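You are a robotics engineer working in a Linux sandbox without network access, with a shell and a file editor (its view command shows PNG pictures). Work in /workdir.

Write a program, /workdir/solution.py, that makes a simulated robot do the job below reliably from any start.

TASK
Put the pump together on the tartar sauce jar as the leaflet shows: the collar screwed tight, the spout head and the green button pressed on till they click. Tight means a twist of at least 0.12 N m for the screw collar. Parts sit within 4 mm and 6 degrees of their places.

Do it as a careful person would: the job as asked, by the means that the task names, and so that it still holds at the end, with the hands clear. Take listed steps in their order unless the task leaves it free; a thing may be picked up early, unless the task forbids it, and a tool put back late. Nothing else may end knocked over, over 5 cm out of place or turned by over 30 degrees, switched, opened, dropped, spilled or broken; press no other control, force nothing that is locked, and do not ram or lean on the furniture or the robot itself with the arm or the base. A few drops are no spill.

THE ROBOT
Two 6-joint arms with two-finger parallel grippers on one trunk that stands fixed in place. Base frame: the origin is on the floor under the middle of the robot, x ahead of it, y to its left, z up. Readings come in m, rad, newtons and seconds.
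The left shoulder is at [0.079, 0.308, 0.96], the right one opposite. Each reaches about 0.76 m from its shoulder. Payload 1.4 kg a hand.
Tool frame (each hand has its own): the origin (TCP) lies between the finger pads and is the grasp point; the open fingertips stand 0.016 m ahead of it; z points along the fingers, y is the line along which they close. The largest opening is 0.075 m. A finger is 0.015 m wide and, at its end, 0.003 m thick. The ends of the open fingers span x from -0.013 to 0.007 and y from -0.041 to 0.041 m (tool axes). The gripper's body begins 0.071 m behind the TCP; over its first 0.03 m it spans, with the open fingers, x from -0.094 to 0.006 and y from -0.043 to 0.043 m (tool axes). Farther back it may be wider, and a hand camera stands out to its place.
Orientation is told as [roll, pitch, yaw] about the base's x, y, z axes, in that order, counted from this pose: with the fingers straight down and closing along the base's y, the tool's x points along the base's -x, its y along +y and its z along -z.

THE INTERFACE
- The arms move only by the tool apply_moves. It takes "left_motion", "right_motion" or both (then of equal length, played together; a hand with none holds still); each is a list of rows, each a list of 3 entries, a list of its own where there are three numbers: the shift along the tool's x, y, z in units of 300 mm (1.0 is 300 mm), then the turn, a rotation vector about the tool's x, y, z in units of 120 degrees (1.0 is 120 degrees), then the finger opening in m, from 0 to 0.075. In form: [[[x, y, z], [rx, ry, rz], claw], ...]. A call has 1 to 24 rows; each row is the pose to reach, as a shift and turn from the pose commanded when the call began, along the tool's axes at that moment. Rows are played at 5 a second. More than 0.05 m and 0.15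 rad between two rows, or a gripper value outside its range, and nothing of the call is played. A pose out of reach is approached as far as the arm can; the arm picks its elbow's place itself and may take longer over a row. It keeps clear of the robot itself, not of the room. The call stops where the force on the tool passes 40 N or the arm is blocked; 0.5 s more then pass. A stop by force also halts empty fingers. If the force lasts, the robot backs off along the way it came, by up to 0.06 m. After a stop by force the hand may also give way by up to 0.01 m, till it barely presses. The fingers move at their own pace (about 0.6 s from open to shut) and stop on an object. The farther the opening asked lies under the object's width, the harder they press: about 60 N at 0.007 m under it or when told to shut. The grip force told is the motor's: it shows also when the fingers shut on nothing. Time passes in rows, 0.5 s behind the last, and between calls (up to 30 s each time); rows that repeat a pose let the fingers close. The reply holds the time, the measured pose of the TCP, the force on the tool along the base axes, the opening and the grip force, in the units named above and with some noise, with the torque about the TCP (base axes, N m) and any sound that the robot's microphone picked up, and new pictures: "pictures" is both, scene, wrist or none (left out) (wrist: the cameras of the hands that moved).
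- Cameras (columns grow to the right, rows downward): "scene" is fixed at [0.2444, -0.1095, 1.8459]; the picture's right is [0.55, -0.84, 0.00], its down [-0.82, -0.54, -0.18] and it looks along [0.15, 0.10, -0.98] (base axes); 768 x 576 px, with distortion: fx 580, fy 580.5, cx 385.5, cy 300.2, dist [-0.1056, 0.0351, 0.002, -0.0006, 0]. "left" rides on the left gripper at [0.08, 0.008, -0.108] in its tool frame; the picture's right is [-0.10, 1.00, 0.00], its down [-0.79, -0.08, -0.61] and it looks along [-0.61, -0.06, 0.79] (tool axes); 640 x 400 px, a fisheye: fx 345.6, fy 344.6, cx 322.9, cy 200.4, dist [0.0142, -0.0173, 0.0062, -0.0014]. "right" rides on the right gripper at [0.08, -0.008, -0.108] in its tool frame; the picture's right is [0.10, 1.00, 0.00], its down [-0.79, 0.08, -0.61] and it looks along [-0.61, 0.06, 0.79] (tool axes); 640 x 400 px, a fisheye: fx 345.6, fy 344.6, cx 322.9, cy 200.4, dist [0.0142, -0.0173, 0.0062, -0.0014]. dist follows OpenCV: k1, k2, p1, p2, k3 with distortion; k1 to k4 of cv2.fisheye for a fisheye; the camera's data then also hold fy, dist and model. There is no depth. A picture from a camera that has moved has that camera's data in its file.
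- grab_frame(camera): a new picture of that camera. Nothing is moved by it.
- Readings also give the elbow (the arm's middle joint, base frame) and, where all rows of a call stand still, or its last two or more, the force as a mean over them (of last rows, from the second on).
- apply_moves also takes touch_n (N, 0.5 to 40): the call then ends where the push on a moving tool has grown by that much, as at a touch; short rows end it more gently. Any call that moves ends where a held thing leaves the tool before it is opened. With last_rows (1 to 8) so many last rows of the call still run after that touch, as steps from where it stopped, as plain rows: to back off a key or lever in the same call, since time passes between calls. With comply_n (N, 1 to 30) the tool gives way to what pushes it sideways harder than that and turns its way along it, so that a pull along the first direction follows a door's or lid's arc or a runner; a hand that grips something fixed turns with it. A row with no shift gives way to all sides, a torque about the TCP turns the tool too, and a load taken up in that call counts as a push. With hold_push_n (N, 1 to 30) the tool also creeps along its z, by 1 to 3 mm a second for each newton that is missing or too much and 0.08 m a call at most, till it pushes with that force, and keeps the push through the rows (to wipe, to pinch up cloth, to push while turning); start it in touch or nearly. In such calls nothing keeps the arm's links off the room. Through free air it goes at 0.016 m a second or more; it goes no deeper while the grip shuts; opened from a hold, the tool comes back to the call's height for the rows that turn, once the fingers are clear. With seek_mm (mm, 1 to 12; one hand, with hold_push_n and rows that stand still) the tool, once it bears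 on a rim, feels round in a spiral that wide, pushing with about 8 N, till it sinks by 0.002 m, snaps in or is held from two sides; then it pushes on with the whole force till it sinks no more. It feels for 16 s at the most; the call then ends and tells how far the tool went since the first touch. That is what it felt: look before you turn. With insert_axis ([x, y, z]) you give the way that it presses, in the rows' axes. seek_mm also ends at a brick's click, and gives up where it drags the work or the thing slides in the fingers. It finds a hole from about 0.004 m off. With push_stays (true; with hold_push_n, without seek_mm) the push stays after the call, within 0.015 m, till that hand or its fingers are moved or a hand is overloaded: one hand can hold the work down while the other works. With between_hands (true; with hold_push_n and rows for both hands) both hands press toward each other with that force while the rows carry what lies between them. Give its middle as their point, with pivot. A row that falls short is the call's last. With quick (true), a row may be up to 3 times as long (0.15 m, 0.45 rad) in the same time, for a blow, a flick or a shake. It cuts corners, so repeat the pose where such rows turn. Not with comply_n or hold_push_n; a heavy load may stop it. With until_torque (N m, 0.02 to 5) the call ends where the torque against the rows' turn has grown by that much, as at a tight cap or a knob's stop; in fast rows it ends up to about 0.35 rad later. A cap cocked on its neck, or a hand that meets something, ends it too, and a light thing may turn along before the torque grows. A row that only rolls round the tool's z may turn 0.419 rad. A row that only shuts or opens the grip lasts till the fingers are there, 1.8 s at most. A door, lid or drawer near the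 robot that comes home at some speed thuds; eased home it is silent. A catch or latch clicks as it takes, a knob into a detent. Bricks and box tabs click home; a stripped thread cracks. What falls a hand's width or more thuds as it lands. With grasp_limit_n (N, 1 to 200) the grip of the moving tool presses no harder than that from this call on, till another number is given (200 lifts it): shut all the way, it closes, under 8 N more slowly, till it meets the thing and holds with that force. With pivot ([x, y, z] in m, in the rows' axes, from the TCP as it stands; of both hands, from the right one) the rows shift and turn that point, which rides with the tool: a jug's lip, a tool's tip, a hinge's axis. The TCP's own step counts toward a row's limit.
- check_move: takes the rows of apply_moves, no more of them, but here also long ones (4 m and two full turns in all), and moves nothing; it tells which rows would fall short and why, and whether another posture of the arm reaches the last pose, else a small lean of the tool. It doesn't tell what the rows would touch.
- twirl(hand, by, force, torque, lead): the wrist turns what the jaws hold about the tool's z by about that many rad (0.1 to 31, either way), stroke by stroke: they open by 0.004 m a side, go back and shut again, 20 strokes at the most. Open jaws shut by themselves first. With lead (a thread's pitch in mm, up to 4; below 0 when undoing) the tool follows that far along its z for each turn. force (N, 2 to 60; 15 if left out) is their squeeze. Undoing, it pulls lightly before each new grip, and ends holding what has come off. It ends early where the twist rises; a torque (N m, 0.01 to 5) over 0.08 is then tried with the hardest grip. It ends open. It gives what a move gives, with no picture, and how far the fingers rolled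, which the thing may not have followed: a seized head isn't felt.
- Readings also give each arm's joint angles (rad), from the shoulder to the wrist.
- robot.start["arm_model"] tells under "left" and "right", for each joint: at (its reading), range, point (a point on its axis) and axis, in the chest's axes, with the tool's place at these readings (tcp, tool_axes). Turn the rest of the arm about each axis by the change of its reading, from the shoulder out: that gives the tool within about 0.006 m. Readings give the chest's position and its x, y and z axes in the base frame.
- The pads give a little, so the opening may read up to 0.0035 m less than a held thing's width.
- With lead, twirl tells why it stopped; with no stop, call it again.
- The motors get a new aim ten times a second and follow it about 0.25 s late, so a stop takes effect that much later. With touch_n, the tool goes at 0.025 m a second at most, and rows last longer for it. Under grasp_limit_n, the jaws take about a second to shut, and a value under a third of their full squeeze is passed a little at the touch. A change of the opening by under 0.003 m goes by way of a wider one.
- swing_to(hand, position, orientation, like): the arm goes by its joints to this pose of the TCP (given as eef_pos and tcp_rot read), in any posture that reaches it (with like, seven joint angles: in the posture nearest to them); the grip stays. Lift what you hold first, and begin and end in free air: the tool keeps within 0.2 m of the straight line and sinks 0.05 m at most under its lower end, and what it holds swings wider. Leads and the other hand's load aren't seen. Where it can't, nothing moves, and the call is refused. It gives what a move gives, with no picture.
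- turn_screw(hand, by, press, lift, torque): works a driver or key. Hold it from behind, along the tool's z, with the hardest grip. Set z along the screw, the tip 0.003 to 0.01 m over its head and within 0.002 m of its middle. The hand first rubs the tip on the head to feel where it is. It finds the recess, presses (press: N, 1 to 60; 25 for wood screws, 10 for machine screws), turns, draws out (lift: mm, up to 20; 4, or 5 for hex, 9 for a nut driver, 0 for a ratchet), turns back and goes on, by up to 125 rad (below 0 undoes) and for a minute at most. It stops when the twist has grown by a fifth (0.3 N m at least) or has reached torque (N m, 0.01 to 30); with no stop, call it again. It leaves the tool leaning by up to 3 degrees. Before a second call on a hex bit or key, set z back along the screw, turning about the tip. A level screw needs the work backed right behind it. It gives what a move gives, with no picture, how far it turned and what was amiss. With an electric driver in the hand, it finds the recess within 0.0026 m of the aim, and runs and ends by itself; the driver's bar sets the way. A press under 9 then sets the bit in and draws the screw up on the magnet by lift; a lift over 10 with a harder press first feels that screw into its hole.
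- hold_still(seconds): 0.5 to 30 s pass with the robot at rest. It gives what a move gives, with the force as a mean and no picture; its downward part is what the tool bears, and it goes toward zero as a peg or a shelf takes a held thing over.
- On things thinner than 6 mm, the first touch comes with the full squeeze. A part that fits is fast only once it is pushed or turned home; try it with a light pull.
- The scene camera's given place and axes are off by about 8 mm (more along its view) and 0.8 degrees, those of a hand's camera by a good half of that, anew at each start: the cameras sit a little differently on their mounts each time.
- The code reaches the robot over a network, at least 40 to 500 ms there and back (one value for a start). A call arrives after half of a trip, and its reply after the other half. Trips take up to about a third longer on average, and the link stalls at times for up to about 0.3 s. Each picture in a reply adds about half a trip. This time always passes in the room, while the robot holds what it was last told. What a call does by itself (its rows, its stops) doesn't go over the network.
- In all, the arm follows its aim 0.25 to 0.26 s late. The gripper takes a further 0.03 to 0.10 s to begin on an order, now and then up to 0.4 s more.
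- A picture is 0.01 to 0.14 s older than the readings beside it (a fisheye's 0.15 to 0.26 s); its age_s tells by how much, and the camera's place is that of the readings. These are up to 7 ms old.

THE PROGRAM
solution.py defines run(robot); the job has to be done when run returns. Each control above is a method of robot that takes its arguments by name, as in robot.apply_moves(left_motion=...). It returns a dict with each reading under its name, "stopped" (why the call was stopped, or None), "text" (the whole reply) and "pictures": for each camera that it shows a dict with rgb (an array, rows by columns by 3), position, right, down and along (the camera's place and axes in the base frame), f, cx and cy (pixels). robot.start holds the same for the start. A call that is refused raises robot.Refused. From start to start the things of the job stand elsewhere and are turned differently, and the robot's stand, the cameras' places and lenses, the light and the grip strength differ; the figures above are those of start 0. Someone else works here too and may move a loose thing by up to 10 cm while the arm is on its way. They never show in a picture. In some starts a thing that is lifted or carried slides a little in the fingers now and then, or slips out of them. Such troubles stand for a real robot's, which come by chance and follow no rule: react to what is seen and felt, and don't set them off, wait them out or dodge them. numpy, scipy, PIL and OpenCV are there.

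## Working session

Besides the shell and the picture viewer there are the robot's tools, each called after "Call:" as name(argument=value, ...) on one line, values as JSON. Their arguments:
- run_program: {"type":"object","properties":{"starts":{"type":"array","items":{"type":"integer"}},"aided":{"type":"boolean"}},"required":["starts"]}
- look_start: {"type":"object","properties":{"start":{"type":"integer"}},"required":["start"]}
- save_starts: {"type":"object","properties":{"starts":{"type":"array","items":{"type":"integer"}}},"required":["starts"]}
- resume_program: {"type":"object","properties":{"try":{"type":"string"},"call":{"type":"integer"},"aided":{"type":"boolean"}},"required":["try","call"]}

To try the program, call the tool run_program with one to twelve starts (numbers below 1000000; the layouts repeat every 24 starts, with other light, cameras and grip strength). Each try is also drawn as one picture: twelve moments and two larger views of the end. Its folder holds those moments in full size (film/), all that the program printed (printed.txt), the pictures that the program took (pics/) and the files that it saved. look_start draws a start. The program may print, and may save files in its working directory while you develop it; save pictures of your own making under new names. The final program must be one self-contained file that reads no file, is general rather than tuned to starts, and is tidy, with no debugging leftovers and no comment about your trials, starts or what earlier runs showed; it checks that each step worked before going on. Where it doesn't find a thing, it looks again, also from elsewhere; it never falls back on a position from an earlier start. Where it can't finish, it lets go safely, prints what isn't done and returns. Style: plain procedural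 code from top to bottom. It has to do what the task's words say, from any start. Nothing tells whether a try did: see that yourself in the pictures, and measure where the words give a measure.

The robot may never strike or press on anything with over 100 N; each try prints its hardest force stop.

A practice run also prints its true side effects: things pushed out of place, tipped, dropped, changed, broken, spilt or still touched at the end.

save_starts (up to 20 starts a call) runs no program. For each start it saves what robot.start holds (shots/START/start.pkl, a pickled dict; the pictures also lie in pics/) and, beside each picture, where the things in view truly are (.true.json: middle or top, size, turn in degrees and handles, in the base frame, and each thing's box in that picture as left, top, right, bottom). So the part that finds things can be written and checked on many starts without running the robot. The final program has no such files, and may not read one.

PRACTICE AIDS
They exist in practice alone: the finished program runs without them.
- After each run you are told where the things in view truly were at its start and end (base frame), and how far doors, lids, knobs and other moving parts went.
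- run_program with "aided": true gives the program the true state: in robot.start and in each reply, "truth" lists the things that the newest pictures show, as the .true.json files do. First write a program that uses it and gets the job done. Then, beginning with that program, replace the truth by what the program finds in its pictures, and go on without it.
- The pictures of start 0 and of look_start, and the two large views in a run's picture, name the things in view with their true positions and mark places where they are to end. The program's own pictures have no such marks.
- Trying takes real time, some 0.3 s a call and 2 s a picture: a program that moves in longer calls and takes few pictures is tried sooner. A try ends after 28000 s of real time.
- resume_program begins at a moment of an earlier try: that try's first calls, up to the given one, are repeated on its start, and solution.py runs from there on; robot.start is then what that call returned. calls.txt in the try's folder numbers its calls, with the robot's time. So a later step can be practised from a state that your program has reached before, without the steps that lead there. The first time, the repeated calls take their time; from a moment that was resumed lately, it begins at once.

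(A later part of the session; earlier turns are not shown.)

```bash
cd /workdir; cat src/50_plan.py src/70_mount.py
```

```text
# ---------------------------------------------------------------- planning grips

PINCH = np.array([-.001, 0, .010])
YAWS, TILTS = np.meshgrid(np.arange(24) * np.pi / 12, np.radians([-80, -60, -45, -30, -15, 0, 8, 16, 23, 30, 36, 42, 55, 70, 90]), indexing="ij")
# For each part: how high up it the fingertips reach, its width there, and the turn after which it looks the same.
GRIPS = {"lid": (.014, .042, np.pi / 2), "barrel": (.1262, .042, 0), "ball": (.001, .014, 0), "spring": (.050, .022, 0), "plunger": (.080, .0114, 0),
         "collar": (.008, .053, 0), "ring": (.0012, .026, 0), "spout": (.011, .0296, 2 * np.pi), "button": (.0015, .0374, 0)}
STEM = .0305
# For each part: what it goes on or into, the height of the mouth there, how high up the part it meets that,
# how high over the jar's foot it is let go, and how far off it may be sideways.
MOUNTS = {"lid": ("jar", .124, 0, .118, .001), "barrel": ("lid", .0343, .005, .0345, .001), "ball": ("barrel", .134, 0, .168, .002),
          "spring": ("barrel", .134, 0, .123, .0009), "plunger": ("barrel", .134, 0, .125, .0008), "collar": ("plunger", .1043, .022, .152, .0008),
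          "ring": ("plunger", .1043, 0, .172, .0007), "spout": ("plunger", .1043, 0, .215, .0007), "button": ("spout", .0385, 0, .2455, .0007)}
AWKWARD = 6.0
JAR_REACH = .45


def by_stem(kind):
    """Which grips take the spout head by its stem: those across its tube, as it needs when it lies on its side."""
    return (np.abs(np.sin(YAWS)) > .9) & (TILTS > -1.1) & (kind == "spout")


def grips(kind):
    """The tool's poses in a part's own frame at which it may be gripped, by yaw and tilt.

    From the side the fingers reach less far round the plunger's rod, so that they can take it off the table.
    """
    axes = tool_axes(YAWS, TILTS)
    height = np.where(by_stem(kind), STEM, GRIPS[kind][0]) + .006 * np.cos(TILTS) + .007 * np.abs(np.sin(TILTS))
    short = .0035 * np.sign(TILTS) * (np.abs(TILTS) > .75) * (kind == "plunger")
    return UP * height[..., None] - heading(YAWS) * short[..., None] - axes @ PINCH, axes


def grip_costs(kind):
    """What speaks against each grip on the part itself; the spout's tube has to lie between the fingers, or else under them."""
    crosswise = np.abs(np.sin(YAWS)) * (kind == "spout")
    return 2 * (TILTS - .15) ** 2 + np.select([by_stem(kind), crosswise < np.where(np.cos(YAWS) > 0, .55, .3)], [3, 2 * crosswise], np.inf)


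def body_grips(thing):
    """The tool's poses in a lying part's own frame at which the fingers come down across its longest piece, and what speaks against each."""
    part = max(SHAPES[thing["kind"]], key=lambda part: part["high"] - part["low"])
    top = np.arctan2(*(thing["pose"][1] @ part["pose"][1])[2, 1::-1])
    way, roll, lean, share = (a.ravel() for a in np.meshgrid((-1, 1), (-.22, 0, .22), (-.25, 0, .25, .5, .75), (.3, .5, .7)))
    axes = tool_axes(top + roll + np.pi * (way > 0), way * np.pi / 2 + lean)
    pinch = np.outer(part["low"] + share * (part["high"] - part["low"]), UP) + heading(top) * .004 * (part["radius"] < .01)
    return compose(part["pose"], (pinch - axes @ PINCH, axes)), 30 * roll ** 2 + (lean - .15) ** 2 + np.abs(share - .5)


def gripped_piece(kind, grip):
    """The solid of a part on which a grip closes, and the point between the pads in that solid's frame."""
    pieces = [(part, compose(invert(part["pose"]), compose(grip, (PINCH, np.eye(3))))[0]) for part in SHAPES[kind]]
    return min(pieces, key=lambda pair: norm(pair[1] - UP * np.clip(pair[1][2], pair[0]["low"], pair[0]["high"])))


def same_turns(kind):
    """The turns about its axis that leave a part looking the same, in steps of the grips' yaw."""
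    return np.arange(0, 24, round(GRIPS[kind][2] * 12 / np.pi) or 1)


def lift_height(thing):
    """How far a hand is raised to be clear of the thing that it would grip."""
    return .055 if thing["kind"] in ("spring", "plunger", "lid", "collar", "spout") else .045


def pick_costs(world, thing, things):
    """The cost of each grip for taking the thing, for each arm; grips like those that have led to a setback cost more."""
    kind, poses, costs = thing["kind"], compose(thing["pose"], grips(thing["kind"])), []
    for name, arm in world["arms"].items():
        cost = grip_costs(kind) + 40 * poses[1][..., 2, 1] ** 2
        usable = (cost < AWKWARD) & (norm(thing["pose"][0][:2] - arm["points"][0][:2]) < .76)
        cost[usable] += ease(arm, (poses[0][usable], poses[1][usable]), (0, .015, lift_height(thing)), min(GRIPS[kind][1] + .014, WIDE), things + [thing])
        for axes in [axes for who, what, axes in world["tried"] if (who, what) == (name, kind)]:
            cost += 1.5 * (norm(turn_vector(poses[1] @ axes.T)) < .45)
        costs.append(np.where(usable, cost, np.inf))
    return np.array(costs)


def place_costs(arm, kind, place, rise, things):
    """The cost of each grip for setting a part in at the place, turned as suits it best; a hand that lies flat sees little of the pump."""
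    lift = .002 + .004 * arm["daring"]
    cost = ease(arm, compose(raised(place, lift), grips(kind)), (0, rise / 2 - lift, rise - lift), GRIPS[kind][1] + .008, things)
    cost += 2 * AWKWARD * (by_stem(kind) | (TILTS > .9) & (kind != "spring"))
    return np.min([np.roll(cost, -steps, 0) for steps in same_turns(kind)], 0)


def best_grip(world, kind, costs):
    """The least of the costs, which are given for each arm, with its arm and grip."""
    index, yaw, tilt = np.unravel_index(np.argmin(costs), np.shape(costs))
    note("grip", kind, np.min(costs, (1, 2)), np.degrees([YAWS[yaw, tilt], TILTS[yaw, tilt]]))  #DBG
    return np.min(costs), list(world["arms"].values())[index], tuple(part[yaw, tilt] for part in grips(kind))


def best_turn(world, arm, place, rise):
    """The place, turned as suits the arm best for setting down what it holds; None if no turn will do."""
    thing = arm["held"]
    axes = place[1] @ turn(np.multiply.outer(same_turns(thing["kind"]) * np.pi / 12, UP))
    poses = compose((np.broadcast_to(place[0], axes.shape[:-1]), axes), invert(thing["grasp"]))
    for lift in (.002, .006, .012):
        cost = ease(arm, raised(poses, lift), (0, rise / 2 - lift, rise - lift), arm["gap"] + .008, lying(world)) + 40 * poses[1][:, 2, 1] ** 2
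        if np.isfinite(cost.min()):
            return place[0], axes[cost.argmin()]


def plan_place(world, arm, place, rise):
    place = best_turn(world, arm, place, rise)
    if place is None:
        raise NoWay(f"the {arm['held']['kind']} can't be brought to its place as it is held")
    return place


def fits_in(world, thing, place, things):
    """Whether a thing would stand free at the place, with all of its foot on one floor."""
    points = edges(dict(thing, pose=place), UP * 9)[0]
    feet = points[points[:, 2] < points[:, 2].min() + .004, None] + heading(np.arange(4) * np.pi / 2) * .01
    return distance(things, points + UP * .012).min() > .009 and np.ptp(floor_height(things, feet)) == 0 and inland(world, feet).min() > .005


def free_spots(world, thing, things, arms, count=8):
    """Places on the table or a board where a thing could stand with room for the fingers, the handiest for the arms first."""
    foot = norm(SHAPES[thing["kind"]][0]["half"]) + SHAPES[thing["kind"]][0]["radius"]
    spots = GRID[::3, ::3].reshape(-1, 3)
    floors = floor_height(things, spots[:, None] + heading(np.arange(12) * np.pi / 6) * (foot + .011))
    spots = spots * [1, 1, 0] + UP * floors[:, :1]
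    near = np.min([distance([other], np.c_[spots[:, :2], np.full(len(spots), TABLE + height)], within=.2) - foot - margin for other in things
                   for height, margin in ((.0135, .02), (.06, .05)) if "board" not in other["kind"]], 0)
    for board in [other for other in things if "board" in other["kind"]]:
        for part in SHAPES[board["kind"]][1:]:
            near = np.minimum(near, norm((spots - compose(board["pose"], part["pose"])[0])[:, :2]) - part["radius"] - foot - .02)
    reach = np.max([np.abs(norm(spots[:, :2] - arm["points"][0][:2]) - .39) for arm in arms], 0)
    cost = norm(spots - thing["pose"][0]) + 4 * np.maximum(reach - .08, 0) - 3 * np.minimum(near, .025)
    cost[(near < 0) | (np.ptp(floors, axis=1) > 0) | (inland(world, spots) < foot + .017)] = np.inf
    chosen = []
    while len(chosen) < count and np.isfinite(cost.min()):
        chosen.append(spots[cost.argmin()])
        cost[norm(spots - chosen[-1]) < .07] = np.inf
    return chosen


def plan_shift(world, thing, picks, things, onward=(0, 0)):
    """The cost, arm, grip and place for standing a thing elsewhere, from where it is easy to take on at the onward costs."""
    kind, arms, best = thing["kind"], list(world["arms"].values()), (np.inf, None, None, None)
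    first = np.min(picks, (1, 2)).argmin()
    last = (np.min(onward, (1, 2)) + (np.arange(2) != first)).argmin() if np.ndim(onward) > 1 else first
    for count, position in enumerate(free_spots(world, thing, things, [arms[first], arms[last]]) if np.isfinite(np.min(picks)) else []):
        there = [ease(arm, compose((position, np.eye(3)), grips(kind)), (0, .02, .045), min(GRIPS[kind][1] + .014, WIDE), things) for arm in arms]
        for steps in range(24):
            turned = np.roll(there, -steps, 1)
            cost = np.min(turned + picks) + min(np.min(own + grip_costs(kind) + later) for own, later in zip(turned, onward)) + .3 * count
            place = position, turn(UP * steps * np.pi / 12)
            if cost < best[0] and fits_in(world, thing, place, things):
                best = cost, turned + picks, place
        if best[0] < 3 + .5 * count:
            break
    return (best[0], *best_grip(world, kind, best[1])[1:], best[2]) if np.isfinite(best[0]) else best


def plan_turn(world, thing, things, onward):
    """The cost, arm, grip and place for laying a fallen part elsewhere, turned so that it is easy to stand up or to take on at the onward costs."""
    arms, gap, best = list(world["arms"].values()), GRIPS[thing["kind"]][1] + .014, (np.inf, None, None, None)
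    (holds, costs), points = body_grips(thing), edges(thing, UP * 9)[0]
    picks = [costs + ease(arm, compose(thing["pose"], holds), (0, .015, lift_height(thing)), gap, things) for arm in arms]
    arm, picks = min(zip(arms, picks), key=lambda pair: pair[1].min())
    lie = thing["pose"][0] - np.r_[points.mean(0)[:2], points[:, 2].min() - .0005], thing["pose"][1]
    onward = np.minimum(onward, np.where((TILTS > -.8) & (TILTS < 1), 3, np.inf))
    for count, position in enumerate(free_spots(world, thing, things, [arm], 12) if np.isfinite(picks.min()) else []):
        for place in [compose((position, turn(UP * steps * np.pi / 6)), lie) for steps in range(12)]:
            later = (pick_costs(world, dict(thing, pose=place), things) + onward).min() if fits_in(world, thing, place, things) else np.inf
            if later + picks.min() < best[0]:
                cost = later + picks + ease(arm, compose(place, holds), (0, .02, .045), gap, things)
                best = min(best, (cost.min(), arm, tuple(part[cost.argmin()] for part in holds), place), key=lambda plan: plan[0])
        if best[0] < picks.min() + 5 + .5 * count:
            break
    note("TURN", thing["kind"], picks.min(), best[0], best[3] and best[3][0])  #DBG
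    return best


# ---------------------------------------------------------------- setting parts in

# How loosely each part sits: sideways, in height, in lean and in yaw.
LOOSENESS = {"jar": (.0007, .0003, .001, .004), "lid": (.0007, .0004, .002, .005), "barrel": (.0005, .0004, .004, 0), "plunger": (.0005, .001, .03, 0),
             "collar": (.0005, .001, .01, 0), "ring": (.0005, .001, .02, 0), "spout": (.0007, .0007, .02, .03), "button": (.0007, .0007, .02, 0)}
STILL_THERE = .4
PITCH, THREAD = .003, .0094
TIGHT = .3


def seat_pose(world, kind):
    """Where a part is to be when it is let go."""
    jar, parts = named(world, "jar"), pump(world)
    axis = jar if kind == "lid" else named(world, "lid" if kind == "barrel" else "barrel")
    tops = [thing["pose"][0][2] + part["high"] for thing in parts if thing["kind"] in ("barrel", "collar", "ring") for part in SHAPES[thing["kind"]]]
    height = max(tops) - .0005 if kind in ("ball", "ring") else jar["pose"][0][2] + MOUNTS[kind][3]
    yaw = yaw_of(jar["pose"][1]) + (label_side(world) * np.pi / 2 if kind == "spout" else 0)
    return np.r_[spot(axis["pose"], .12 * (axis["kind"] == "barrel"))[:2], height], turn(yaw * UP)


def mouth_pose(world, thing):
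    """Where a part is when it just meets what it goes on or into, turned as near to its present yaw as it may be."""
    base, height, lead = MOUNTS[thing["kind"]][:3]
    yaw, period = yaw_of(thing["pose"][1]), GRIPS[thing["kind"]][2]
    if period:
        yaw += wrap(yaw_of(seat_pose(world, thing["kind"])[1]) - yaw, period)
    return spot(named(world, base)["pose"], height) - UP * lead, turn(yaw * UP)


def rise_for(world, thing):
    """How far over its seat a part is clear of the pump."""
    return mouth_pose(world, thing)[0][2] + MOUNTS[thing["kind"]][2] + .022 - seat_pose(world, thing["kind"])[0][2]


def fetch(world, thing):
    """Has a hand take a part so that it can set it in. Where no grip is good for both, the part or one beside it is first stood elsewhere."""
    kind = thing["kind"]
    for tries in range(4):
        things = lying(world, thing)
        onward = [place_costs(arm, kind, seat_pose(world, kind), rise_for(world, thing), things) for arm in world["arms"].values()]
        picks = pick_costs(world, thing, things)
        cost, arm, grip = best_grip(world, kind, picks + onward)
        if tries < 2 and picks.min() > AWKWARD - 1 and make_room(world, thing, picks.min()):
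            continue
        relay = plan_shift(world, thing, picks, things, onward) if cost > AWKWARD and tries < 3 else (np.inf,)
        if min(cost, relay[0]) > 2 * AWKWARD and tries < 2 and lean_of(thing["pose"][1]) > 1:
            relay = min(relay, plan_turn(world, thing, things, onward), key=lambda plan: plan[0])
        note("FETCH", kind, cost, arm["name"], "shift", relay[0])  #DBG
        if not relay[0] < cost - 1:
            break
        take(world, relay[1], thing, relay[2])
        set_down(world, relay[1], relay[3])
    if not np.isfinite(cost):
        thing["lost"] = arm["daring"] == 1
        raise NoWay(f"there is no way to take the {kind} to its place")
    take(world, arm, thing, grip)
    return arm


def measure(world, arm, thing, looseness, anew):
    """Fits a part and the pump to new views from both hands; anew, it reckons with the pump having shifted."""
    views, parts = look(world, arm, other_arm(world, arm)), [other for other in pump(world) if other is not thing and other["kind"] not in DROP_IN]
    freedoms = [freedom(*np.repeat(LOOSENESS[other["kind"]], (2, 1, 2, 1))) * (1 if anew else .25) for other in parts]
    before = [t["pose"] for t in [thing] + parts + views]  #DBG
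    fit([thing] + parts, [looseness] + freedoms, views, lying(world, thing, *parts), .007 * anew, [slack * (1 if anew else .6) for slack in view_slack(views)])
    adopt(world, views)
    if anew and thing["kind"] == "spout":
        was = thing["pose"]  #DBG
        # Which way the tube points shows best from above.
        fit([thing], [freedom(0, 0, 0, 0, 0, .1, axes=thing["pose"][1])], views + [look_down(world)], lying(world, thing), .016)
        note("SPOUT YAW", np.degrees(pose_error(thing["pose"], was)[5]), np.degrees(yaw_of(thing["pose"][1])), np.degrees(yaw_of(named(world, "jar")["pose"][1])), thing["score"])  #DBG
    note("measure", *[f'{t.get("kind", t.get("name"))} {t.get("score", 0):.2f}/{t.get("seen", 0)} {pose_error(t["pose"], b) * 1e3}' for t, b in zip([thing] + parts + views, before)])  #DBG
    for view in views: view["fitted"] = [dict(t) for t in world["things"]]  #DBG
    tell(world)  #DBG
    if np.average([other["score"] for other in parts], weights=[other["seen"] + 1 for other in parts]) < LEAST_SCORE:
        lose(named(world, "jar"), "the jar isn't where it was")
    if anew:
        read_label(world, views)
    if thing is arm["held"]:
        check_grasp(world, arm, views)


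def line_up(world, arm):
    """Brings the held part to where a short dip takes it into the mouth. Returns its height over that."""
    thing = arm["held"]
    kind, marker = thing["kind"], (UP * MOUNTS[thing["kind"]][2], np.eye(3))
    within = np.array([MOUNTS[kind][4], .002, .03, .02 if GRIPS[kind][2] else .3])
    for count in range(7):
        measure(world, arm, thing, grasp_freedom(arm) * (kind != "ball") * (.4 if count else 1), count == 0)
        mouth = mouth_pose(world, thing)
        height = thing["pose"][0][2] - mouth[0][2]
        goal = over(arm, hold_pose(arm, mouth), np.clip(height, .0035, .0055))
        error = pose_error(compose(compose(goal, thing["grasp"]), marker), compose(thing["pose"], marker))
        note("line up", kind, count, error * 1e3, "height", height * 1e3)  #DBG
        if misfit(error, within) < 1 + .1 * count or count == 6:
            return height
        if height > .012:
            go_straight(world, arm, over(arm, hold_pose(arm, mouth), .008), .008)
        settle(world, arm, goal, compose(thing["grasp"], marker)[0], within * .8)


def press(world, arm):
    """Presses the held part straight down, harder and harder till it clicks."""
    thing = arm["held"]
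    set_fingers(world, arm, 0, grasp_limit_n=60)
    park(world, other_arm(world, arm))
    start = tool_pose(arm)
    for force in (5, 9, 14, 19, 24, 29, 33, 37):
        q = solve(arm, raised(start, tool_pose(arm)[0][2] - start[0][2]), arm["q"])[0]
        aim = q - force * point_jacobian(arm, thing["pose"][0])[2] / JOINT_STIFFNESS
        reply = command(world, {arm["name"]: [(arm["aim"] + aim) / 2, aim, aim]})
        note("  press", force, pose_error(tool_pose(arm), start) * 1e3, "F", arm["force"], reply[arm["name"] + "_ft_torque"], arm["gap"])  #DBG
        if thing.get("seated") or reply["stopped"]:
            break
    command(world, {arm["name"]: list(np.linspace(arm["aim"], arm["q"], 4)[1:])})
    note("  unloaded", pose_error(tool_pose(arm), start) * 1e3, "F", arm["force"], "height", (thing["pose"][0][2] - TABLE) * 1e3)  #DBG


def rub(world, arm, goal):
    """Leads the held part round in a small spiral while it presses lightly toward goal, so that it finds the mouth."""
    angles, radii = np.arange(20) * np.pi / 4, np.r_[np.linspace(.001, .003, 18), .001, 0]
    shifts = np.c_[heading(angles), np.outer(7 * np.sin(angles / 2), UP)] * radii[:, None]
    go_along(world, arm, list(solve(arm, hold_pose(arm, nudge(goal, shifts)), arm["q"])[0]), free=False)


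def enter(world, arm):
    """Takes the held part over the pump and dips it in, or presses it on; where it stays on a rim, it is lifted and lined up again."""
    thing, watcher = arm["held"], other_arm(world, arm)
    kind, rise = thing["kind"], rise_for(world, thing)
    seat = plan_place(world, arm, seat_pose(world, kind), rise)
    hover(world, arm, hold_pose(arm, seat), hold_pose(arm, raised(seat, rise)))
    for count in range(4):
        if (not count or parked(watcher)) and not watch(world, watcher, mouth_pose(world, thing)[0] + UP * .005, drop=rise + .01):
            raise NoWay("the other hand's camera has no view of the work")
        height = line_up(world, arm)
        if kind == "ball":
            return
        mouth = mouth_pose(world, thing)
        probe = min(mouth[0][2] - seat_pose(world, kind)[0][2], .012)
        sunk = mouth[0][2] - (.002 if kind in SNAP_ON else .55 * probe)
        dip(world, arm, height + probe + .002)
        note("dipped", kind, pose_error(thing["pose"], mouth) * 1e3, "F", arm["force"])  #DBG
        if thing["pose"][0][2] > sunk and not thing.get("seated"):
            rub(world, arm, raised(mouth, -probe))
            note("  RUBBED", kind, pose_error(thing["pose"], mouth) * 1e3, "F", arm["force"])  #DBG
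        if thing["pose"][0][2] < sunk and not thing.get("seated"):
            if kind not in SNAP_ON:
                return
            press(world, arm)
        if thing.get("seated"):
            return
        go_straight(world, arm, hold_pose(arm, raised(mouth, .007)), .004, free=False)
    raise Setback(f"the {kind} doesn't go in")


def wobble(world, arm, goal, lean):
    """Leads the held part round in a cone about the mouth while it presses lightly toward goal, which levers a caught edge off the rim."""
    base, height = MOUNTS[arm["held"]["kind"]][:2]
    pivot = spot(named(world, base)["pose"], height)
    leans = heading(np.arange(15) * np.pi / 5) * lean * np.r_[.5, np.ones(12), .5, 0][:, None]
    go_along(world, arm, list(solve(arm, hold_pose(arm, compose((pivot, turn(leans)), (goal[0] - pivot, goal[1]))), arm["q"])[0]), free=False)


def lower(world, arm):
    """Slides the held part down to its seat, in short steps at first; where it catches, it is wobbled free."""
    thing, step, lean = arm["held"], .008, .05
    seat = seat_pose(world, thing["kind"])[0], mouth_pose(world, thing)[1]
    for _ in range(14):
        height, lag = thing["pose"][0][2] - seat[0][2], arm["lag"].copy()
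        if height < .008:
            if thing["kind"] != "spring":
                dip(world, arm, max(height, 0) + .003)
            note("touched", thing["kind"], pose_error(thing["pose"], seat) * 1e3, "F", arm["force"])  #DBG
            return
        goal = raised(seat, max(height - step, .003))
        go_straight(world, arm, hold_pose(arm, goal), .005)
        error, step = pose_error(thing["pose"], goal), min(2 * step, .025)
        note("  lowered", thing["kind"], height * 1e3, error * 1e3, "F", arm["force"], (arm["aim"] - arm["q"]) * 1e3)  #DBG
        if error[2] > .0045 and goal[0][2] + error[2] - seat[0][2] > .008:
            if lean > .1:
                break
            arm["lag"] = lag
            wobble(world, arm, raised(goal, error[2] - .006), lean)
            note("  WOBBLED", lean, pose_error(thing["pose"], raised(goal, error[2])) * 1e3, "F", arm["force"])  #DBG
            step, lean = .008, lean + .015
    raise Setback(f"the {thing['kind']} doesn't slide down")


def check_seat(world, arm, thing, sunk=0.0):
    """Looks whether a part that has been let go sits as it should; one that is fast already can't be set in anew."""
    kind = thing["kind"]
    thing["pose"] = seat_pose(world, kind)[0] - UP * sunk, mouth_pose(world, thing)[1]
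    if parked(other_arm(world, arm)):
        watch(world, other_arm(world, arm), middle_of(thing))
    measure(world, arm, thing, freedom(.001, .001, .003, .03, .03, .03 * (kind in UNROUND)), True)
    error = pose_error(thing["pose"], (seat_pose(world, kind)[0] - UP * sunk, mouth_pose(world, thing)[1]))
    note("SEAT", kind, thing["score"], error * 1e3, "height", (thing["pose"][0][2] - TABLE) * 1e3)  #DBG
    missing = thing["score"] < (LEAST_SCORE if kind in ("barrel", "spout") else .22)
    askew = misfit(error, np.array([.0045, .004, .1, .1])) > 1
    if thing.get("seated") and (missing or askew):
        world["flaws"].append(f"the {kind} doesn't seem to sit right")
    elif missing:
        lose(thing, f"the {kind} isn't at its place")
    elif askew:
        raise Setback(f"the {kind} doesn't sit right")
    thing["seated"] = True


def check_drop(world, arm, thing):
    """Looks whether a part that has been let go at the barrel's mouth has dropped in, out of sight."""
    measure(world, arm, thing, freedom(.001, .001, .003, .03, .03, 0), True)
    note("DROP", thing["kind"], thing["score"], thing["seen"])  #DBG
    if thing["score"] > STILL_THERE:
        raise Setback(f"the {thing['kind']} is caught at the barrel's mouth")
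    thing.update(seated=True, pose=raised(named(world, "barrel")["pose"], .02))


def mount(world, kind, count):
    """Sets a part of the kind in, so that count of them are."""
    if sum(thing["kind"] == kind for thing in pump(world)) >= count:
        return
    locate(world, "jar")
    arm = next((arm for arm in world["arms"].values() if arm["held"]), None) or fetch(world, locate(world, kind))
    thing = arm["held"]
    checkpoint(world, kind + "_taken")  #DBG
    enter(world, arm)
    if kind not in SNAP_ON + ("ball",):
        lower(world, arm)
    let_go(world, arm)
    (check_drop if kind in DROP_IN else check_seat)(world, arm, thing)


def screw_path(arm, axis, start, angles):
    """The joint angles that take the tool from start down the thread, clockwise by each of the angles."""
    angles = np.reshape(angles, (-1, 1))
    return list(solve(arm, compose((axis - UP * PITCH * angles / 2 / np.pi, turn(-angles * UP)), (start[0] - axis, start[1])))[0])


def holds_twist(world, arm, axis):
    """Twists the gripped collar on by small steps, and tells whether it stands up to the twist that makes it tight."""
    for _ in range(8):
        step = screw_path(arm, axis, tool_pose(arm), .025)[0] - solve(arm, tool_pose(arm), arm["q"])[0]
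        twist = command(world, {arm["name"]: [arm["aim"] + step] * 3})[arm["name"] + "_ft_torque"][2]
        note("  twist", twist, yaw_of(tool_pose(arm)[1]) * 1e3, arm["force"])  #DBG
        if twist > TIGHT:
            break
    command(world, {arm["name"]: [arm["q"]] * 2})
    return twist > TIGHT


def tighten(world):
    """Screws the collar on, stroke by stroke, till the twist tells that it is tight."""
    collar, arms = named(world, "collar"), list(world["arms"].values())
    collar["pose"] = collar["pose"][0], np.eye(3)
    costs = [ease(arm, compose(collar["pose"], grips("collar")), (0, .02), WIDE - .004, lying(world)) + grip_costs("collar") for arm in arms]
    above = [ease(arm, compose(collar["pose"], grips("collar")), (lift_height(collar),), WIDE, lying(world)) for arm in arms]
    cost, arm, grip = best_grip(world, "collar", np.max([np.roll(costs, steps, 1) for steps in range(7)], 0) + .3 * np.array(above))
    if not np.isfinite(cost):
        raise NoWay("the collar can't be reached to turn it")
    park(world, other_arm(world, arm))
    reach_for(world, arm, collar, grip, WIDE)
    axis, tight = collar["pose"][0], False
    start = compose((axis, np.eye(3)), grip)
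    for stroke in range(18):
        set_fingers(world, arm, 0, grasp_limit_n=15)
        if not .045 < arm["gap"] < .056:
            raise Setback("the fingers missed the collar")
        held = tool_pose(arm)
        reply = follow(world, {arm["name"]: screw_path(arm, axis, raised(held, -.001), np.linspace(0, np.pi / 2, 14)[1:])}, free=False, until_torque=.2)
        turned = -turn_vector(tool_pose(arm)[1] @ held[1].T)[2]
        note("stroke", stroke, turned, "from", pose_error(held, start) * 1e3, "F", arm["force"], reply[arm["name"] + "_ft_torque"], arm["gap"])  #DBG
        tight = reply["stopped"] and holds_twist(world, arm, axis)
        set_fingers(world, arm, WIDE)
        if tight:
            break
        start = raised(start, -PITCH * turned / 2 / np.pi)
        go_along(world, arm, screw_path(arm, axis, start, np.linspace(turned, 0, int(turned / .13) + 2)[1:]))
    draw_up(world, arm, .05)
    if not tight:
        raise Setback("the collar doesn't get tight")
    check_seat(world, arm, collar, THREAD)
```

```bash
cd /workdir; cat src/30_cam.py src/35_fit.py | grep -v '#DBG'
```

```text
# ---------------------------------------------------------------- cameras and calibration

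GRAIN_STEP = 0.0012
WORKTOP = np.array([[.26, .95], [-.66, .66]])


def project(view, points, pose=None):
    """Pixels of points in the base frame, or in the frame that the camera's pose is given in."""
    position, axes = pose or view["pose"]
    local, k = (points - position) @ axes, view["dist"]
    if view["model"] == "fisheye":
        radius = np.hypot(local[..., 0], local[..., 1]) + 1e-12
        angle = np.arctan2(radius, local[..., 2])
        square = np.minimum(angle * angle, 2.2)
        scale = angle * (1 + square * (k[0] + square * (k[1] + square * (k[2] + square * k[3])))) / radius
        x, y = local[..., 0] * scale, local[..., 1] * scale
    else:
        depth = np.maximum(local[..., 2], 1e-3)
        a, b = local[..., 0] / depth, local[..., 1] / depth
        square = np.minimum(a * a + b * b, 2)
        scale = 1 + square * (k[0] + square * (k[1] + square * k[4]))
        x = a * scale + 2 * k[2] * a * b + k[3] * (square + 2 * a * a)
        y = b * scale + 2 * k[3] * a * b + k[2] * (square + 2 * b * b)
    return np.stack([view["f"] * x + view["cx"], view["fy"] * y + view["cy"]], -1)


def sight_lines(view, pixels):
    """Directions of pixels in the base frame."""
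    matrix = np.array([[view["f"], 0, view["cx"]], [0, view["fy"], view["cy"]], [0, 0, 1]])
    undo = cv2.fisheye.undistortPoints if view["model"] == "fisheye" else cv2.undistortPoints
    flat = undo(np.asarray(pixels, float).reshape(-1, 1, 2), matrix, np.array(view["dist"], float)).reshape(-1, 2)
    return unit(np.c_[flat, np.ones(len(flat))]) @ view["pose"][1].T


def on_level(view, pixels, height):
    lines = sight_lines(view, pixels)
    return view["pose"][0] + lines * ((height - view["pose"][0][2]) / np.minimum(lines[:, 2], -1e-3))[:, None]


def sample(image, pixels):
    """The image's values at pixels, and zero outside of it."""
    flat = np.asarray(pixels, np.float32).reshape(-1, 2)
    padded = np.pad(flat, ((0, 200 - len(flat) % 200), (0, 0))).reshape(-1, 200, 2)
    values = cv2.remap(image, padded, None, cv2.INTER_LINEAR)
    return values.reshape((-1,) + image.shape[2:])[:len(flat)].reshape(np.shape(pixels)[:-1] + image.shape[2:])


def paint_block(mask, view, corners):
    """Fills in where a convex block shows in the picture."""
    shares = np.linspace(0, 1, 5)[:, None, None, None]
    pixels = project(view, (corners[:, None] * shares + corners[None] * (1 - shares)).reshape(-1, 3))
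    cv2.fillConvexPoly(mask, cv2.convexHull(np.round(np.clip(pixels, -3000, 3000)).astype(np.int32)), 1)


def fit_fingers(arm, views):
    """Finds where the camera truly sits on the hand from the outline of the open fingers."""
    image = np.log(np.median([view["rgb"].mean(-1) for view in views], axis=0) + 15)
    points, along = [], []
    for side in (-1, 1):
        outline = (FINGER_OUTLINE + [0, views[0]["gap"] / 2, 0]) * [1, side, 1]
        for first, second, count in zip(outline, outline[1:], (10, 4, 2, 8, 8)):
            points += list(np.linspace(first, second, count + 2)[1:-1])
            along += [(second - first) * side] * count
    points, along, spread = np.array(points), np.array(along), np.array([.004] * 3 + [.005] * 3)
    change = np.zeros(6)
    for reach in (30, 20, 12, 6, 3, 2, 2):
        pose = nudge(arm["camera"], change)
        pixels = project(views[0], points, pose)
        normals = unit(project(views[0], points + along * .01, pose) - pixels)[:, ::-1] * [1, -1]
        offsets = np.arange(-reach - 1, reach + 1.01, .25)
        across = pixels[:, None] + offsets[:, None] * normals[:, None]
        values = map_coordinates(image, [across[..., 1], across[..., 0]], order=1, mode="nearest")
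        rise, offsets = values[:, 6:] - values[:, :-6], offsets[3:-3]
        peak = np.maximum(rise - rise.max(1, keepdims=True) / 2, 0) * (np.abs(offsets - offsets[rise.argmax(1), None]) < 2)
        found = (peak * offsets).sum(1) / (peak.sum(1) + 1e-9)
        slopes = np.array([((project(views[0], points, nudge(pose, 1e-4 * e)) - pixels) * normals).sum(1) for e in np.eye(6)]).T / 1e-4
        step = np.zeros(6)
        for _ in range(6):
            weights = (rise.max(1) > .2) / (.1 + (found - slopes @ step) ** 2 / max(reach / 2, 1))
            step = np.linalg.solve(slopes.T * weights @ slopes + np.diag(spread ** -2), slopes.T * weights @ found - change / spread ** 2)
        change += step
    arm["camera"] = nudge(arm["camera"], change)


def new_view(world, name, picture):
    view = dict(picture, name=name)
    if name == "scene":
        axes = np.array([picture["right"], picture["down"], picture["along"]]).T
        view["pose"] = view["given"] = np.array(picture["position"]), turn(turn_vector(axes))
    else:
        arm = world["arms"][name]
        view.update(q=arm["q"], play=arm["play"], gap=arm["gap"])
    view["arms"] = {key: (arm["q"], arm["gap"]) for key, arm in world["arms"].items()}
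    return view


def expected_pose(world, view):
    if view["name"] == "scene":
        return view["given"]
    arm = world["arms"][view["name"]]
    return compose(true_pose(arm, view["q"], view["play"]), arm["camera"])


def mask_robot(world, view):
    """Notes what the robot itself hides in the view: its hands as solids, and as masks the pixels that are "clear"
    of its other parts and "free" of all of it."""
    masks = np.zeros((2,) + view["rgb"].shape[:2], np.uint8)
    view["solids"] = []
    for name, (q, gap) in view["arms"].items():
        arm = world["arms"][name]
        if name == view["name"]:
            pose, blocks = compose(view["pose"], invert(arm["camera"])), []
        else:
            pose = true_pose(arm, q)
            stalk = np.vstack([CUBE * .008 + [-.01, 0, -.13], CUBE * .016 + arm["camera"][0] + [.008, 0, -.008]])
            joints = [*chain(arm, q)[2][1:4], pose[0] + pose[1] @ [-.044, 0, -.2]]
            blocks = [pose[0] + stalk @ pose[1].T] + [np.vstack([first + CUBE * .045, second + CUBE * .045]) for first, second in zip(joints, joints[1:])]
        solids = hand_solids(pose, gap)[:-1 if name == view["name"] else None]
        view["solids"] += solids
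        for mask, parts in zip(masks, (blocks, [position + part["corners"] @ axes.T for part, (position, axes) in solids])):
            for corners in parts:
                if name == view["name"] or (((corners - view["pose"][0]) @ view["pose"][1])[:, 2] > .01).all():
                    paint_block(mask, view, corners)
    view["clear"], view["free"] = (1 - cv2.dilate(mask, np.ones((5, 5), np.uint8)) for mask in (masks[0], masks.max(0)))


def find_grain(view):
    """Marks in the wood's grain, taken from the picture as if seen from straight above."""
    view["marks"], view["looks"], sight = np.zeros((0, 3)), np.zeros((0, 128), np.float32), 2.6 * (view["pose"][0][2] - TABLE)
    xs, ys = (np.arange(max(low, eye - sight), min(high, eye + sight), GRAIN_STEP) for (low, high), eye in zip(WORKTOP, view["pose"][0]))
    if min(len(xs), len(ys)) < 30:
        return
    grid = np.stack(np.broadcast_arrays(xs[:, None], ys[None], TABLE), -1).astype(np.float32)
    pixels = project(view, grid, tuple(part.astype(np.float32) for part in view["pose"])).astype(np.float32)
    blur = GRAIN_STEP * view["f"] / (view["pose"][0][2] - TABLE) / 4
    colours = cv2.remap(cv2.GaussianBlur(view["rgb"].astype(np.float32), (0, 0), blur), pixels, None, cv2.INTER_LINEAR)
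    wood = (colours[..., 0] - colours[..., 2] > .15 * colours[..., 0]) & (colours[..., 0] > 50) & (colours[..., 0] < 254)
    wood &= cv2.remap(view["free"], pixels, None, cv2.INTER_NEAREST) > 0
    wood &= norm(grid[..., :2] - view["pose"][0][:2]) < sight
    wood = cv2.erode(wood.astype(np.uint8), np.ones((7, 7), np.uint8))
    left, top, width, height = cv2.boundingRect(wood)
    if min(width, height) < 30:
        return
    wood, grey = wood[top:top + height, left:left + width], np.log(colours[top:top + height, left:left + width].sum(-1) + 10)
    mean = cv2.blur(grey * wood, (31, 31)) / (cv2.blur(wood.astype(np.float32), (31, 31)) + 1e-6)
    grain = np.clip(128 + (grey - mean) * wood * 1500, 0, 255).astype(np.uint8)
    sift = cv2.SIFT_create(1200, contrastThreshold=0.02, enable_precise_upscale=True)
    marks = {mark.pt: mark for mark in sift.detect(grain, cv2.erode(wood, np.ones((7, 7), np.uint8)))}
    for mark in marks.values():
        mark.angle = 0
    if len(marks) > 10:
        marks, looks = sift.compute(grain, list(marks.values()))
        places = np.array([[xs[top] + m.pt[1] * GRAIN_STEP, ys[left] + m.pt[0] * GRAIN_STEP, TABLE] for m in marks])
        view["marks"], view["looks"] = unit(places - view["pose"][0]) @ view["pose"][1], unit(looks).astype(np.float32)


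def ground(view, which=slice(None)):
    """Where the view's marks lie on the table, how that follows the camera's pose, and how surely."""
    position, axes = view["pose"]
    lines = view["marks"][which] @ axes.T
    reach = lines * ((TABLE - position[2]) / lines[:, 2])[:, None]
    flatten = (np.eye(3) - lines[:, :, None] / lines[:, 2, None, None] * UP)[:, :2]
    slopes = np.concatenate([flatten, flatten @ back(np.cross(np.eye(3), reach[:, None]))], -1)
    return (position + reach)[:, :2], slopes, np.maximum(norm(reach) / view["f"] / np.sqrt(-lines[:, 2]), GRAIN_STEP) * .7


def match_grain(view, places, looks, reach):
    """Indices of the view's marks and of the given ones that are the same spots of the table."""
    own, none = ground(view)[0], np.zeros(0, int)
    if min(len(own), len(places)) < 12:
        return none, none
    near = (np.abs(own[:, :1] - places[:, 0]) < reach) & (np.abs(own[:, 1:] - places[:, 1]) < reach)
    alike = np.where(near, view["looks"] @ looks.T, 0)
    best = alike.argmax(1)
    first = np.flatnonzero((alike.max(1) > .86) & (alike.argmax(0)[best] == np.arange(len(own))))
    if len(first) < 12:
        return none, none
    fits = cv2.findHomography(own[first] * 1000, places[best[first]] * 1000, cv2.RANSAC, 1.5)[1]
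    if fits is None or fits.sum() < max(12, .15 * len(first)):
        return none, none
    first = first[fits[:, 0] > 0]
    return first, best[first]


def error_slopes(arm, view):
    """How the camera's pose follows each of the arm's errors."""
    (position, axes), jacobian, _ = chain(arm, view["q"])
    seat = np.kron(np.eye(2), axes)
    slopes = np.hstack([seat, jacobian, jacobian * weight_arms(arm, view["q"]), -jacobian * view["play"], np.eye(6)[:, :3]])
    slopes[:3] += np.cross(slopes[3:].T, axes @ arm["camera"][0]).T
    return slopes


def register(world, views, reach):
    """Places the views by the table's grain, and refines the errors of the arms with them."""
    for view in views:
        view["pose"] = expected_pose(world, view)
        mask_robot(world, view)
        find_grain(view)
    ties = []
    for i, view in enumerate(views):
        ties.append((i, None, *match_grain(view, world["marks"], world["looks"], reach * (4 if view["name"] == "scene" else 1))))
        if not len(world["marks"]):
            ties += [(i, k, *match_grain(view, ground(views[k])[0], views[k]["looks"], reach)) for k in range(i)]
    ties = [tie for tie in ties if len(tie[2])]
    arms, size, first = list(world["arms"].values()), len(ERROR_GUESS), 6 * len(views)
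    known = np.concatenate([arm["errors"] for arm in arms])
    for slack in (20, 10, 5, 2, 1, 1, 1)[0 if reach > .02 else 2:]:
        matrix, pull = np.zeros((first + 2 * size,) * 2), np.zeros(first + 2 * size)

        def add(columns, slopes, misses, weights):
            matrix[np.ix_(columns, columns)] += slopes.T * weights @ slopes
            pull[columns] += slopes.T * weights @ misses

        for i, k, own, other in ties:
            places, slopes, spread = ground(views[i], own)
            columns = np.arange(6) + 6 * i
            if k is None:
                misses = world["marks"][other] - places
            else:
                other_places, other_slopes, other_spread = ground(views[k], other)
                misses, spread = other_places - places, np.hypot(spread, other_spread)
                slopes, columns = np.concatenate([slopes, -other_slopes], -1), np.r_[columns, np.arange(6) + 6 * k]
            weights = min(1, 60 / len(own)) / (spread ** 2 + (norm(misses) / slack) ** 2)
            add(columns, slopes.reshape(-1, len(columns)), misses.ravel(), np.repeat(weights, 2))
        for i, view in enumerate(views):
            misses, columns = pose_error(expected_pose(world, view), view["pose"]), np.arange(6) + 6 * i
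            if view["name"] == "scene":
                add(columns, np.eye(6), misses, np.array([.012] * 3 + [.012] * 3) ** -2)
                continue
            index = list(world["arms"]).index(view["name"])
            add(np.r_[columns, first + index * size + np.arange(size)], np.hstack([np.eye(6), -error_slopes(arms[index], view)]),
                misses, np.array([.0005] * 3 + [.002] * 3) ** -2)
        matrix[first:, first:] += world["sureness"]
        pull[first:] += world["sureness"] @ (known - np.concatenate([arm["errors"] for arm in arms]))
        step = np.linalg.solve(matrix, pull)
        for i, view in enumerate(views):
            view["pose"] = nudge(view["pose"], step[6 * i:6 * i + 6])
        for index, arm in enumerate(arms):
            arm["errors"] = arm["errors"] + step[first + index * size:first + (index + 1) * size]
    world["sureness"] = np.linalg.inv(np.linalg.inv(matrix)[first:, first:])
    for i, view in enumerate(views):
        view["ties"] = sum(len(tie[2]) for tie in ties if i in tie[:2])
        mask_robot(world, view)
    if not len(world["marks"]) and ties:
        places = np.vstack([(ground(views[i], own)[0] + ground(views[k], other)[0]) / 2 for i, k, own, other in ties])
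        looks = np.vstack([views[i]["looks"][own] + views[k]["looks"][other] for i, k, own, other in ties])
        kept = np.unique(np.round(places / .003), axis=0, return_index=True)[1]
        world["marks"], world["looks"] = places[kept], unit(looks[kept]).astype(np.float32)


# Poses for the first look round, for the left arm: the TCP, yaw, tilt, sideways lean, opening.
LOOKOUTS = [(.30, .42, 1.00, .10, .05, .00, WIDE), (.45, .44, .97, -.15, .10, .20, 0), (.50, .40, .945, -.50, .60, .00, 0),
            (.27, .33, .95, .35, -.30, -.10, 0), (.36, .40, .96, -.70, .15, -.20, WIDE), (.52, .30, .96, .10, .25, .00, WIDE),
            (.31, .15, .95, -.60, -.12, .15, 0), (.40, -.04, .945, -.50, .50, .00, 0), (.45, .15, .97, -1.0, .10, -.15, 0),
            (.54, .15, .99, -.45, .45, .10, 0)]


def look_round(world):
    """Takes both cameras over the table and calibrates the arms by what they see."""
    views, count = [], len(LOOKOUTS)
    for step in range(count):
        paths = {}
        for name, arm in world["arms"].items():
            x, y, z, yaw, tilt, lean, arm["opening"] = LOOKOUTS[step if arm["side"] > 0 else count - 1 - step]
            axes = turn([lean * arm["side"], 0, 0]) @ tool_axes(yaw * arm["side"], tilt)
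            q = solve(arm, (np.array([x, y * arm["side"], z]), axes))[0]
            paths[name] = joint_line(arm, arm["q"], q) + [q] * 2
        pictures = follow(world, paths, pictures="wrist")["pictures"]
        views += [new_view(world, name, pictures[name]) for name in paths]
    for name, arm in world["arms"].items():
        fit_fingers(arm, [view for view in views if view["name"] == name and view["gap"] > WIDE - .001])
    register(world, views, .08)
    return views


def new_world(robot):
    world = dict(robot=robot, things=[], arms={name: new_arm(robot.start, name) for name in ("left", "right")},
                 sureness=np.diag(np.tile(ERROR_SPREAD, 2) ** -2), marks=np.zeros((0, 2)), looks=np.zeros((0, 128), np.float32))
    world.update({"elbow room": 0.0, "tried": [], "flaws": [], "troubles": (Setback, robot.Refused, ValueError, StopIteration, cv2.error)})
    take_readings(world, robot.start)
    return world


# ---------------------------------------------------------------- fitting shapes to pictures

def freedom(*spreads, axes=np.eye(3), about=np.zeros(3)):
    """Shifts along and turns about the axes, the turns round a point that far from the thing's origin."""
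    columns = np.kron(np.eye(2), axes) * spreads
    columns[:3] += np.cross(about, columns[3:].T).T
    return columns


def in_sight(view, points, blockers):
    """The pixels of points, and which of them show in the picture."""
    pixels, size = project(view, points), view["rgb"].shape[1::-1]
    inside = (pixels > 3).all(1) & (pixels < np.subtract(size, 4)).all(1) & ((points - view["pose"][0]) @ view["pose"][1][:, 2] > 0)
    inside[inside] = sample(view["clear"], pixels[inside]) > 0
    inside[inside] = ~hidden(view["pose"][0], points[inside], blockers)
    return pixels, inside


def coil_picture(view, thing):
    """The picture with the gaps between a spring's coils filled in."""
    pitch = .007 * view["f"] / norm(thing["pose"][0] - view["pose"][0])
    key = "coils", int(pitch / 2) * 2 + 3
    if key not in view:
        grey = cv2.GaussianBlur(np.log(view["rgb"].astype(np.float32) + 20), (0, 0), .6)
        disc = cv2.getStructuringElement(cv2.MORPH_ELLIPSE, (5, 5))
        wires = np.maximum(cv2.morphologyEx(grey, cv2.MORPH_BLACKHAT, disc), cv2.morphologyEx(grey, cv2.MORPH_TOPHAT, disc)).max(-1)
        disc = cv2.getStructuringElement(cv2.MORPH_ELLIPSE, (key[1], key[1]))
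        filled = cv2.GaussianBlur(cv2.dilate(cv2.morphologyEx(np.clip(wires, .05, .25), cv2.MORPH_CLOSE, disc), np.ones((3, 3))), (0, 0), 1)
        view[key] = np.dstack([(filled * 800).astype(np.uint8)] * 3)
    return view[key]


def trace(view, thing, others, reach):
    """Looks for edges across those of a thing, as far as reach. Gives the places and the strengths of the best
    few at each point, in pixels, and how the thing's edges and the camera move them."""
    eye = view["pose"][0]
    points, along = edges(thing, eye)
    pixels, shown = in_sight(view, points, placed(thing_solids([thing] + others) + view["solids"]))
    points, along, pixels = points[shown], along[shown], pixels[shown]
    moves = (project(view, points + np.eye(3)[:, None] * 1e-4) - pixels) / 1e-4
    tangents = unit(np.einsum("kij,ik->ij", moves, along))
    normals = tangents[:, ::-1] * [1, -1]
    scale = view["f"] / norm(thing["pose"][0] + thing["pose"][1] @ SHAPES[thing["kind"]][0]["middle"] - eye)
    count = int(2 * min(reach * scale + 4, 40))
    offsets = np.arange(-count, count + 1) / 2
    across = pixels[:, None, None] + offsets[:, None, None] * normals[:, None, None] + np.array([-1.5, 0, 1.5])[:, None] * tangents[:, None, None]
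    image = coil_picture(view, thing) if thing["kind"] == "spring" else view["rgb"]
    values = np.log(sample(image, np.clip(across, 0, np.subtract(image.shape[1::-1], 1))).astype(np.float32) + 20)
    level = values.mean(2)
    rise = np.maximum(norm(level[:, 4:] - level[:, :-4]) - .4 * norm(values[:, 2:-2, 2] - values[:, 2:-2, 0]), 0)
    before, here, after = rise[:, :-2], rise[:, 1:-1], rise[:, 2:]
    peaks = np.where((here > before) & (here >= after), here, 0)
    best = np.argsort(-peaks / (1 + (offsets[3:-3] / count) ** 2), 1)[:, :2 + count // 7]
    before, here, after, peaks = (np.take_along_axis(a, best, 1) for a in (before, here, after, peaks))
    places = offsets[3:-3][best] + np.clip(.25 * (after - before) / np.maximum(2 * here - before - after, 1e-6), -.25, .25)
    shifts = np.einsum("kij,ij->ik", moves, normals)
    return dict(places=places, strengths=peaks ** 2 / (peaks ** 2 + .02), scale=np.full(len(points), scale), span=np.full(len(points), count - 2.0),
                sharpness=np.full(len(points), 1.8 if thing["kind"] == "spring" else .9),
                slopes=np.hstack([shifts, np.cross(points - thing["pose"][0], shifts)]),
                camera_slopes=-np.hstack([shifts, np.cross(points - eye, shifts)]), pixels=pixels)


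def agreement(found, shifts, blur):
    """How well each found edge agrees with the thing's edges, shifted by so many pixels."""
    width = np.hypot(found["scale"] * blur, found["sharpness"])[:, None]
    return found["strengths"] * np.exp(-.5 * ((found["places"] - shifts[..., None]) / width) ** 2), width[:, 0]


def fit(things, freedoms, views, others, search=0.0, slack=None):
    """Moves the things till their edges lie on those in the views.

    Each thing's freedom has for its columns the shifts and turns that it may well have; slack has the same for each view.
    With search it first tries places as far off as that. Each thing's "score" then tells how well it fits, from 0 to 1.
    """
    bodies, freedoms = things + (views if slack else []), freedoms + (slack or [])
    ends = np.cumsum([0] + [freedom.shape[1] for freedom in freedoms])
    moved, picker = np.zeros(ends[-1]), np.random.default_rng(0)
    for reach, blurs in ([(search, (.002, .0015))] if search else []) + [(.003, (.001, .0007, .0004)), (.001, (.0004, .0002, 0))]:
        traces = []
        for i, thing in enumerate(things):
            for k, view in enumerate(views):
                found = trace(view, thing, others + things[:i] + things[i + 1:], reach)
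                found["rows"], found["owner"] = np.zeros((len(found["scale"]), ends[-1])), np.full(len(found["scale"]), i)
                found["rows"][:, ends[i]:ends[i + 1]] = found["slopes"] @ freedoms[i]
                if slack:
                    j = len(things) + k
                    found["rows"][:, ends[j]:ends[j + 1]] = found["camera_slopes"] @ freedoms[j]
                for key in ("places", "strengths"):
                    found[key] = np.pad(found[key], ((0, 0), (0, 13 - found[key].shape[1])))
                traces.append(found)
        found = {key: np.concatenate([part[key] for part in traces]) for key in traces[0]}
        used = max(np.count_nonzero(found["strengths"].any(0)), 1)
        found.update(places=found["places"][:, :used], strengths=found["strengths"][:, :used])
        step, rows = np.zeros(ends[-1]), found["rows"]
        for i in [i for i in [*range(len(things), len(bodies)), *range(len(things))] if reach == search and freedoms[i].any()]:
            own = np.flatnonzero(rows[:, ends[i]:ends[i + 1]].any(1))
            own = {key: value[own[::len(own) // 250 + 1]] for key, value in found.items()}
            for width, blur in ((1.0, search / 5), (.4, search / 8), (.15, search / 12)):
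                tries = np.tile(step, (300, 1))
                tries[1:, ends[i]:ends[i + 1]] += picker.normal(size=(299, ends[i + 1] - ends[i])) * width
                step = tries[np.argmax(agreement(own, tries @ own["rows"].T, blur)[0].max(-1).sum(-1) - .5 * (tries ** 2).sum(1))]
        for blur in np.repeat(blurs, 3):
            shares, width = agreement(found, rows @ step, blur)
            shares = shares ** 2 / (shares.sum(1, keepdims=True) + .1)
            weights = shares.sum(1) / width ** 2
            matrix = rows.T * weights @ rows + np.eye(ends[-1])
            step = np.linalg.solve(matrix, rows.T @ ((shares * found["places"]).sum(1) / width ** 2) - moved)
        moved += step
        for i, body in enumerate(bodies):
            body["pose"] = nudge(body["pose"], freedoms[i] @ step[ends[i]:ends[i + 1]])
    hits = agreement(found, rows @ step, .0002)[0].max(1) - np.minimum(found["strengths"].sum(1) / found["span"], .5)
    doubt = np.linalg.inv(matrix)
    for i, thing in enumerate(things):
        own, block = found["owner"] == i, slice(ends[i], ends[i + 1])
        thing.update(score=hits[own].sum() / (own.sum() + 10), seen=own.sum(), doubt=freedoms[i] @ doubt[block, block] @ freedoms[i].T)
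```

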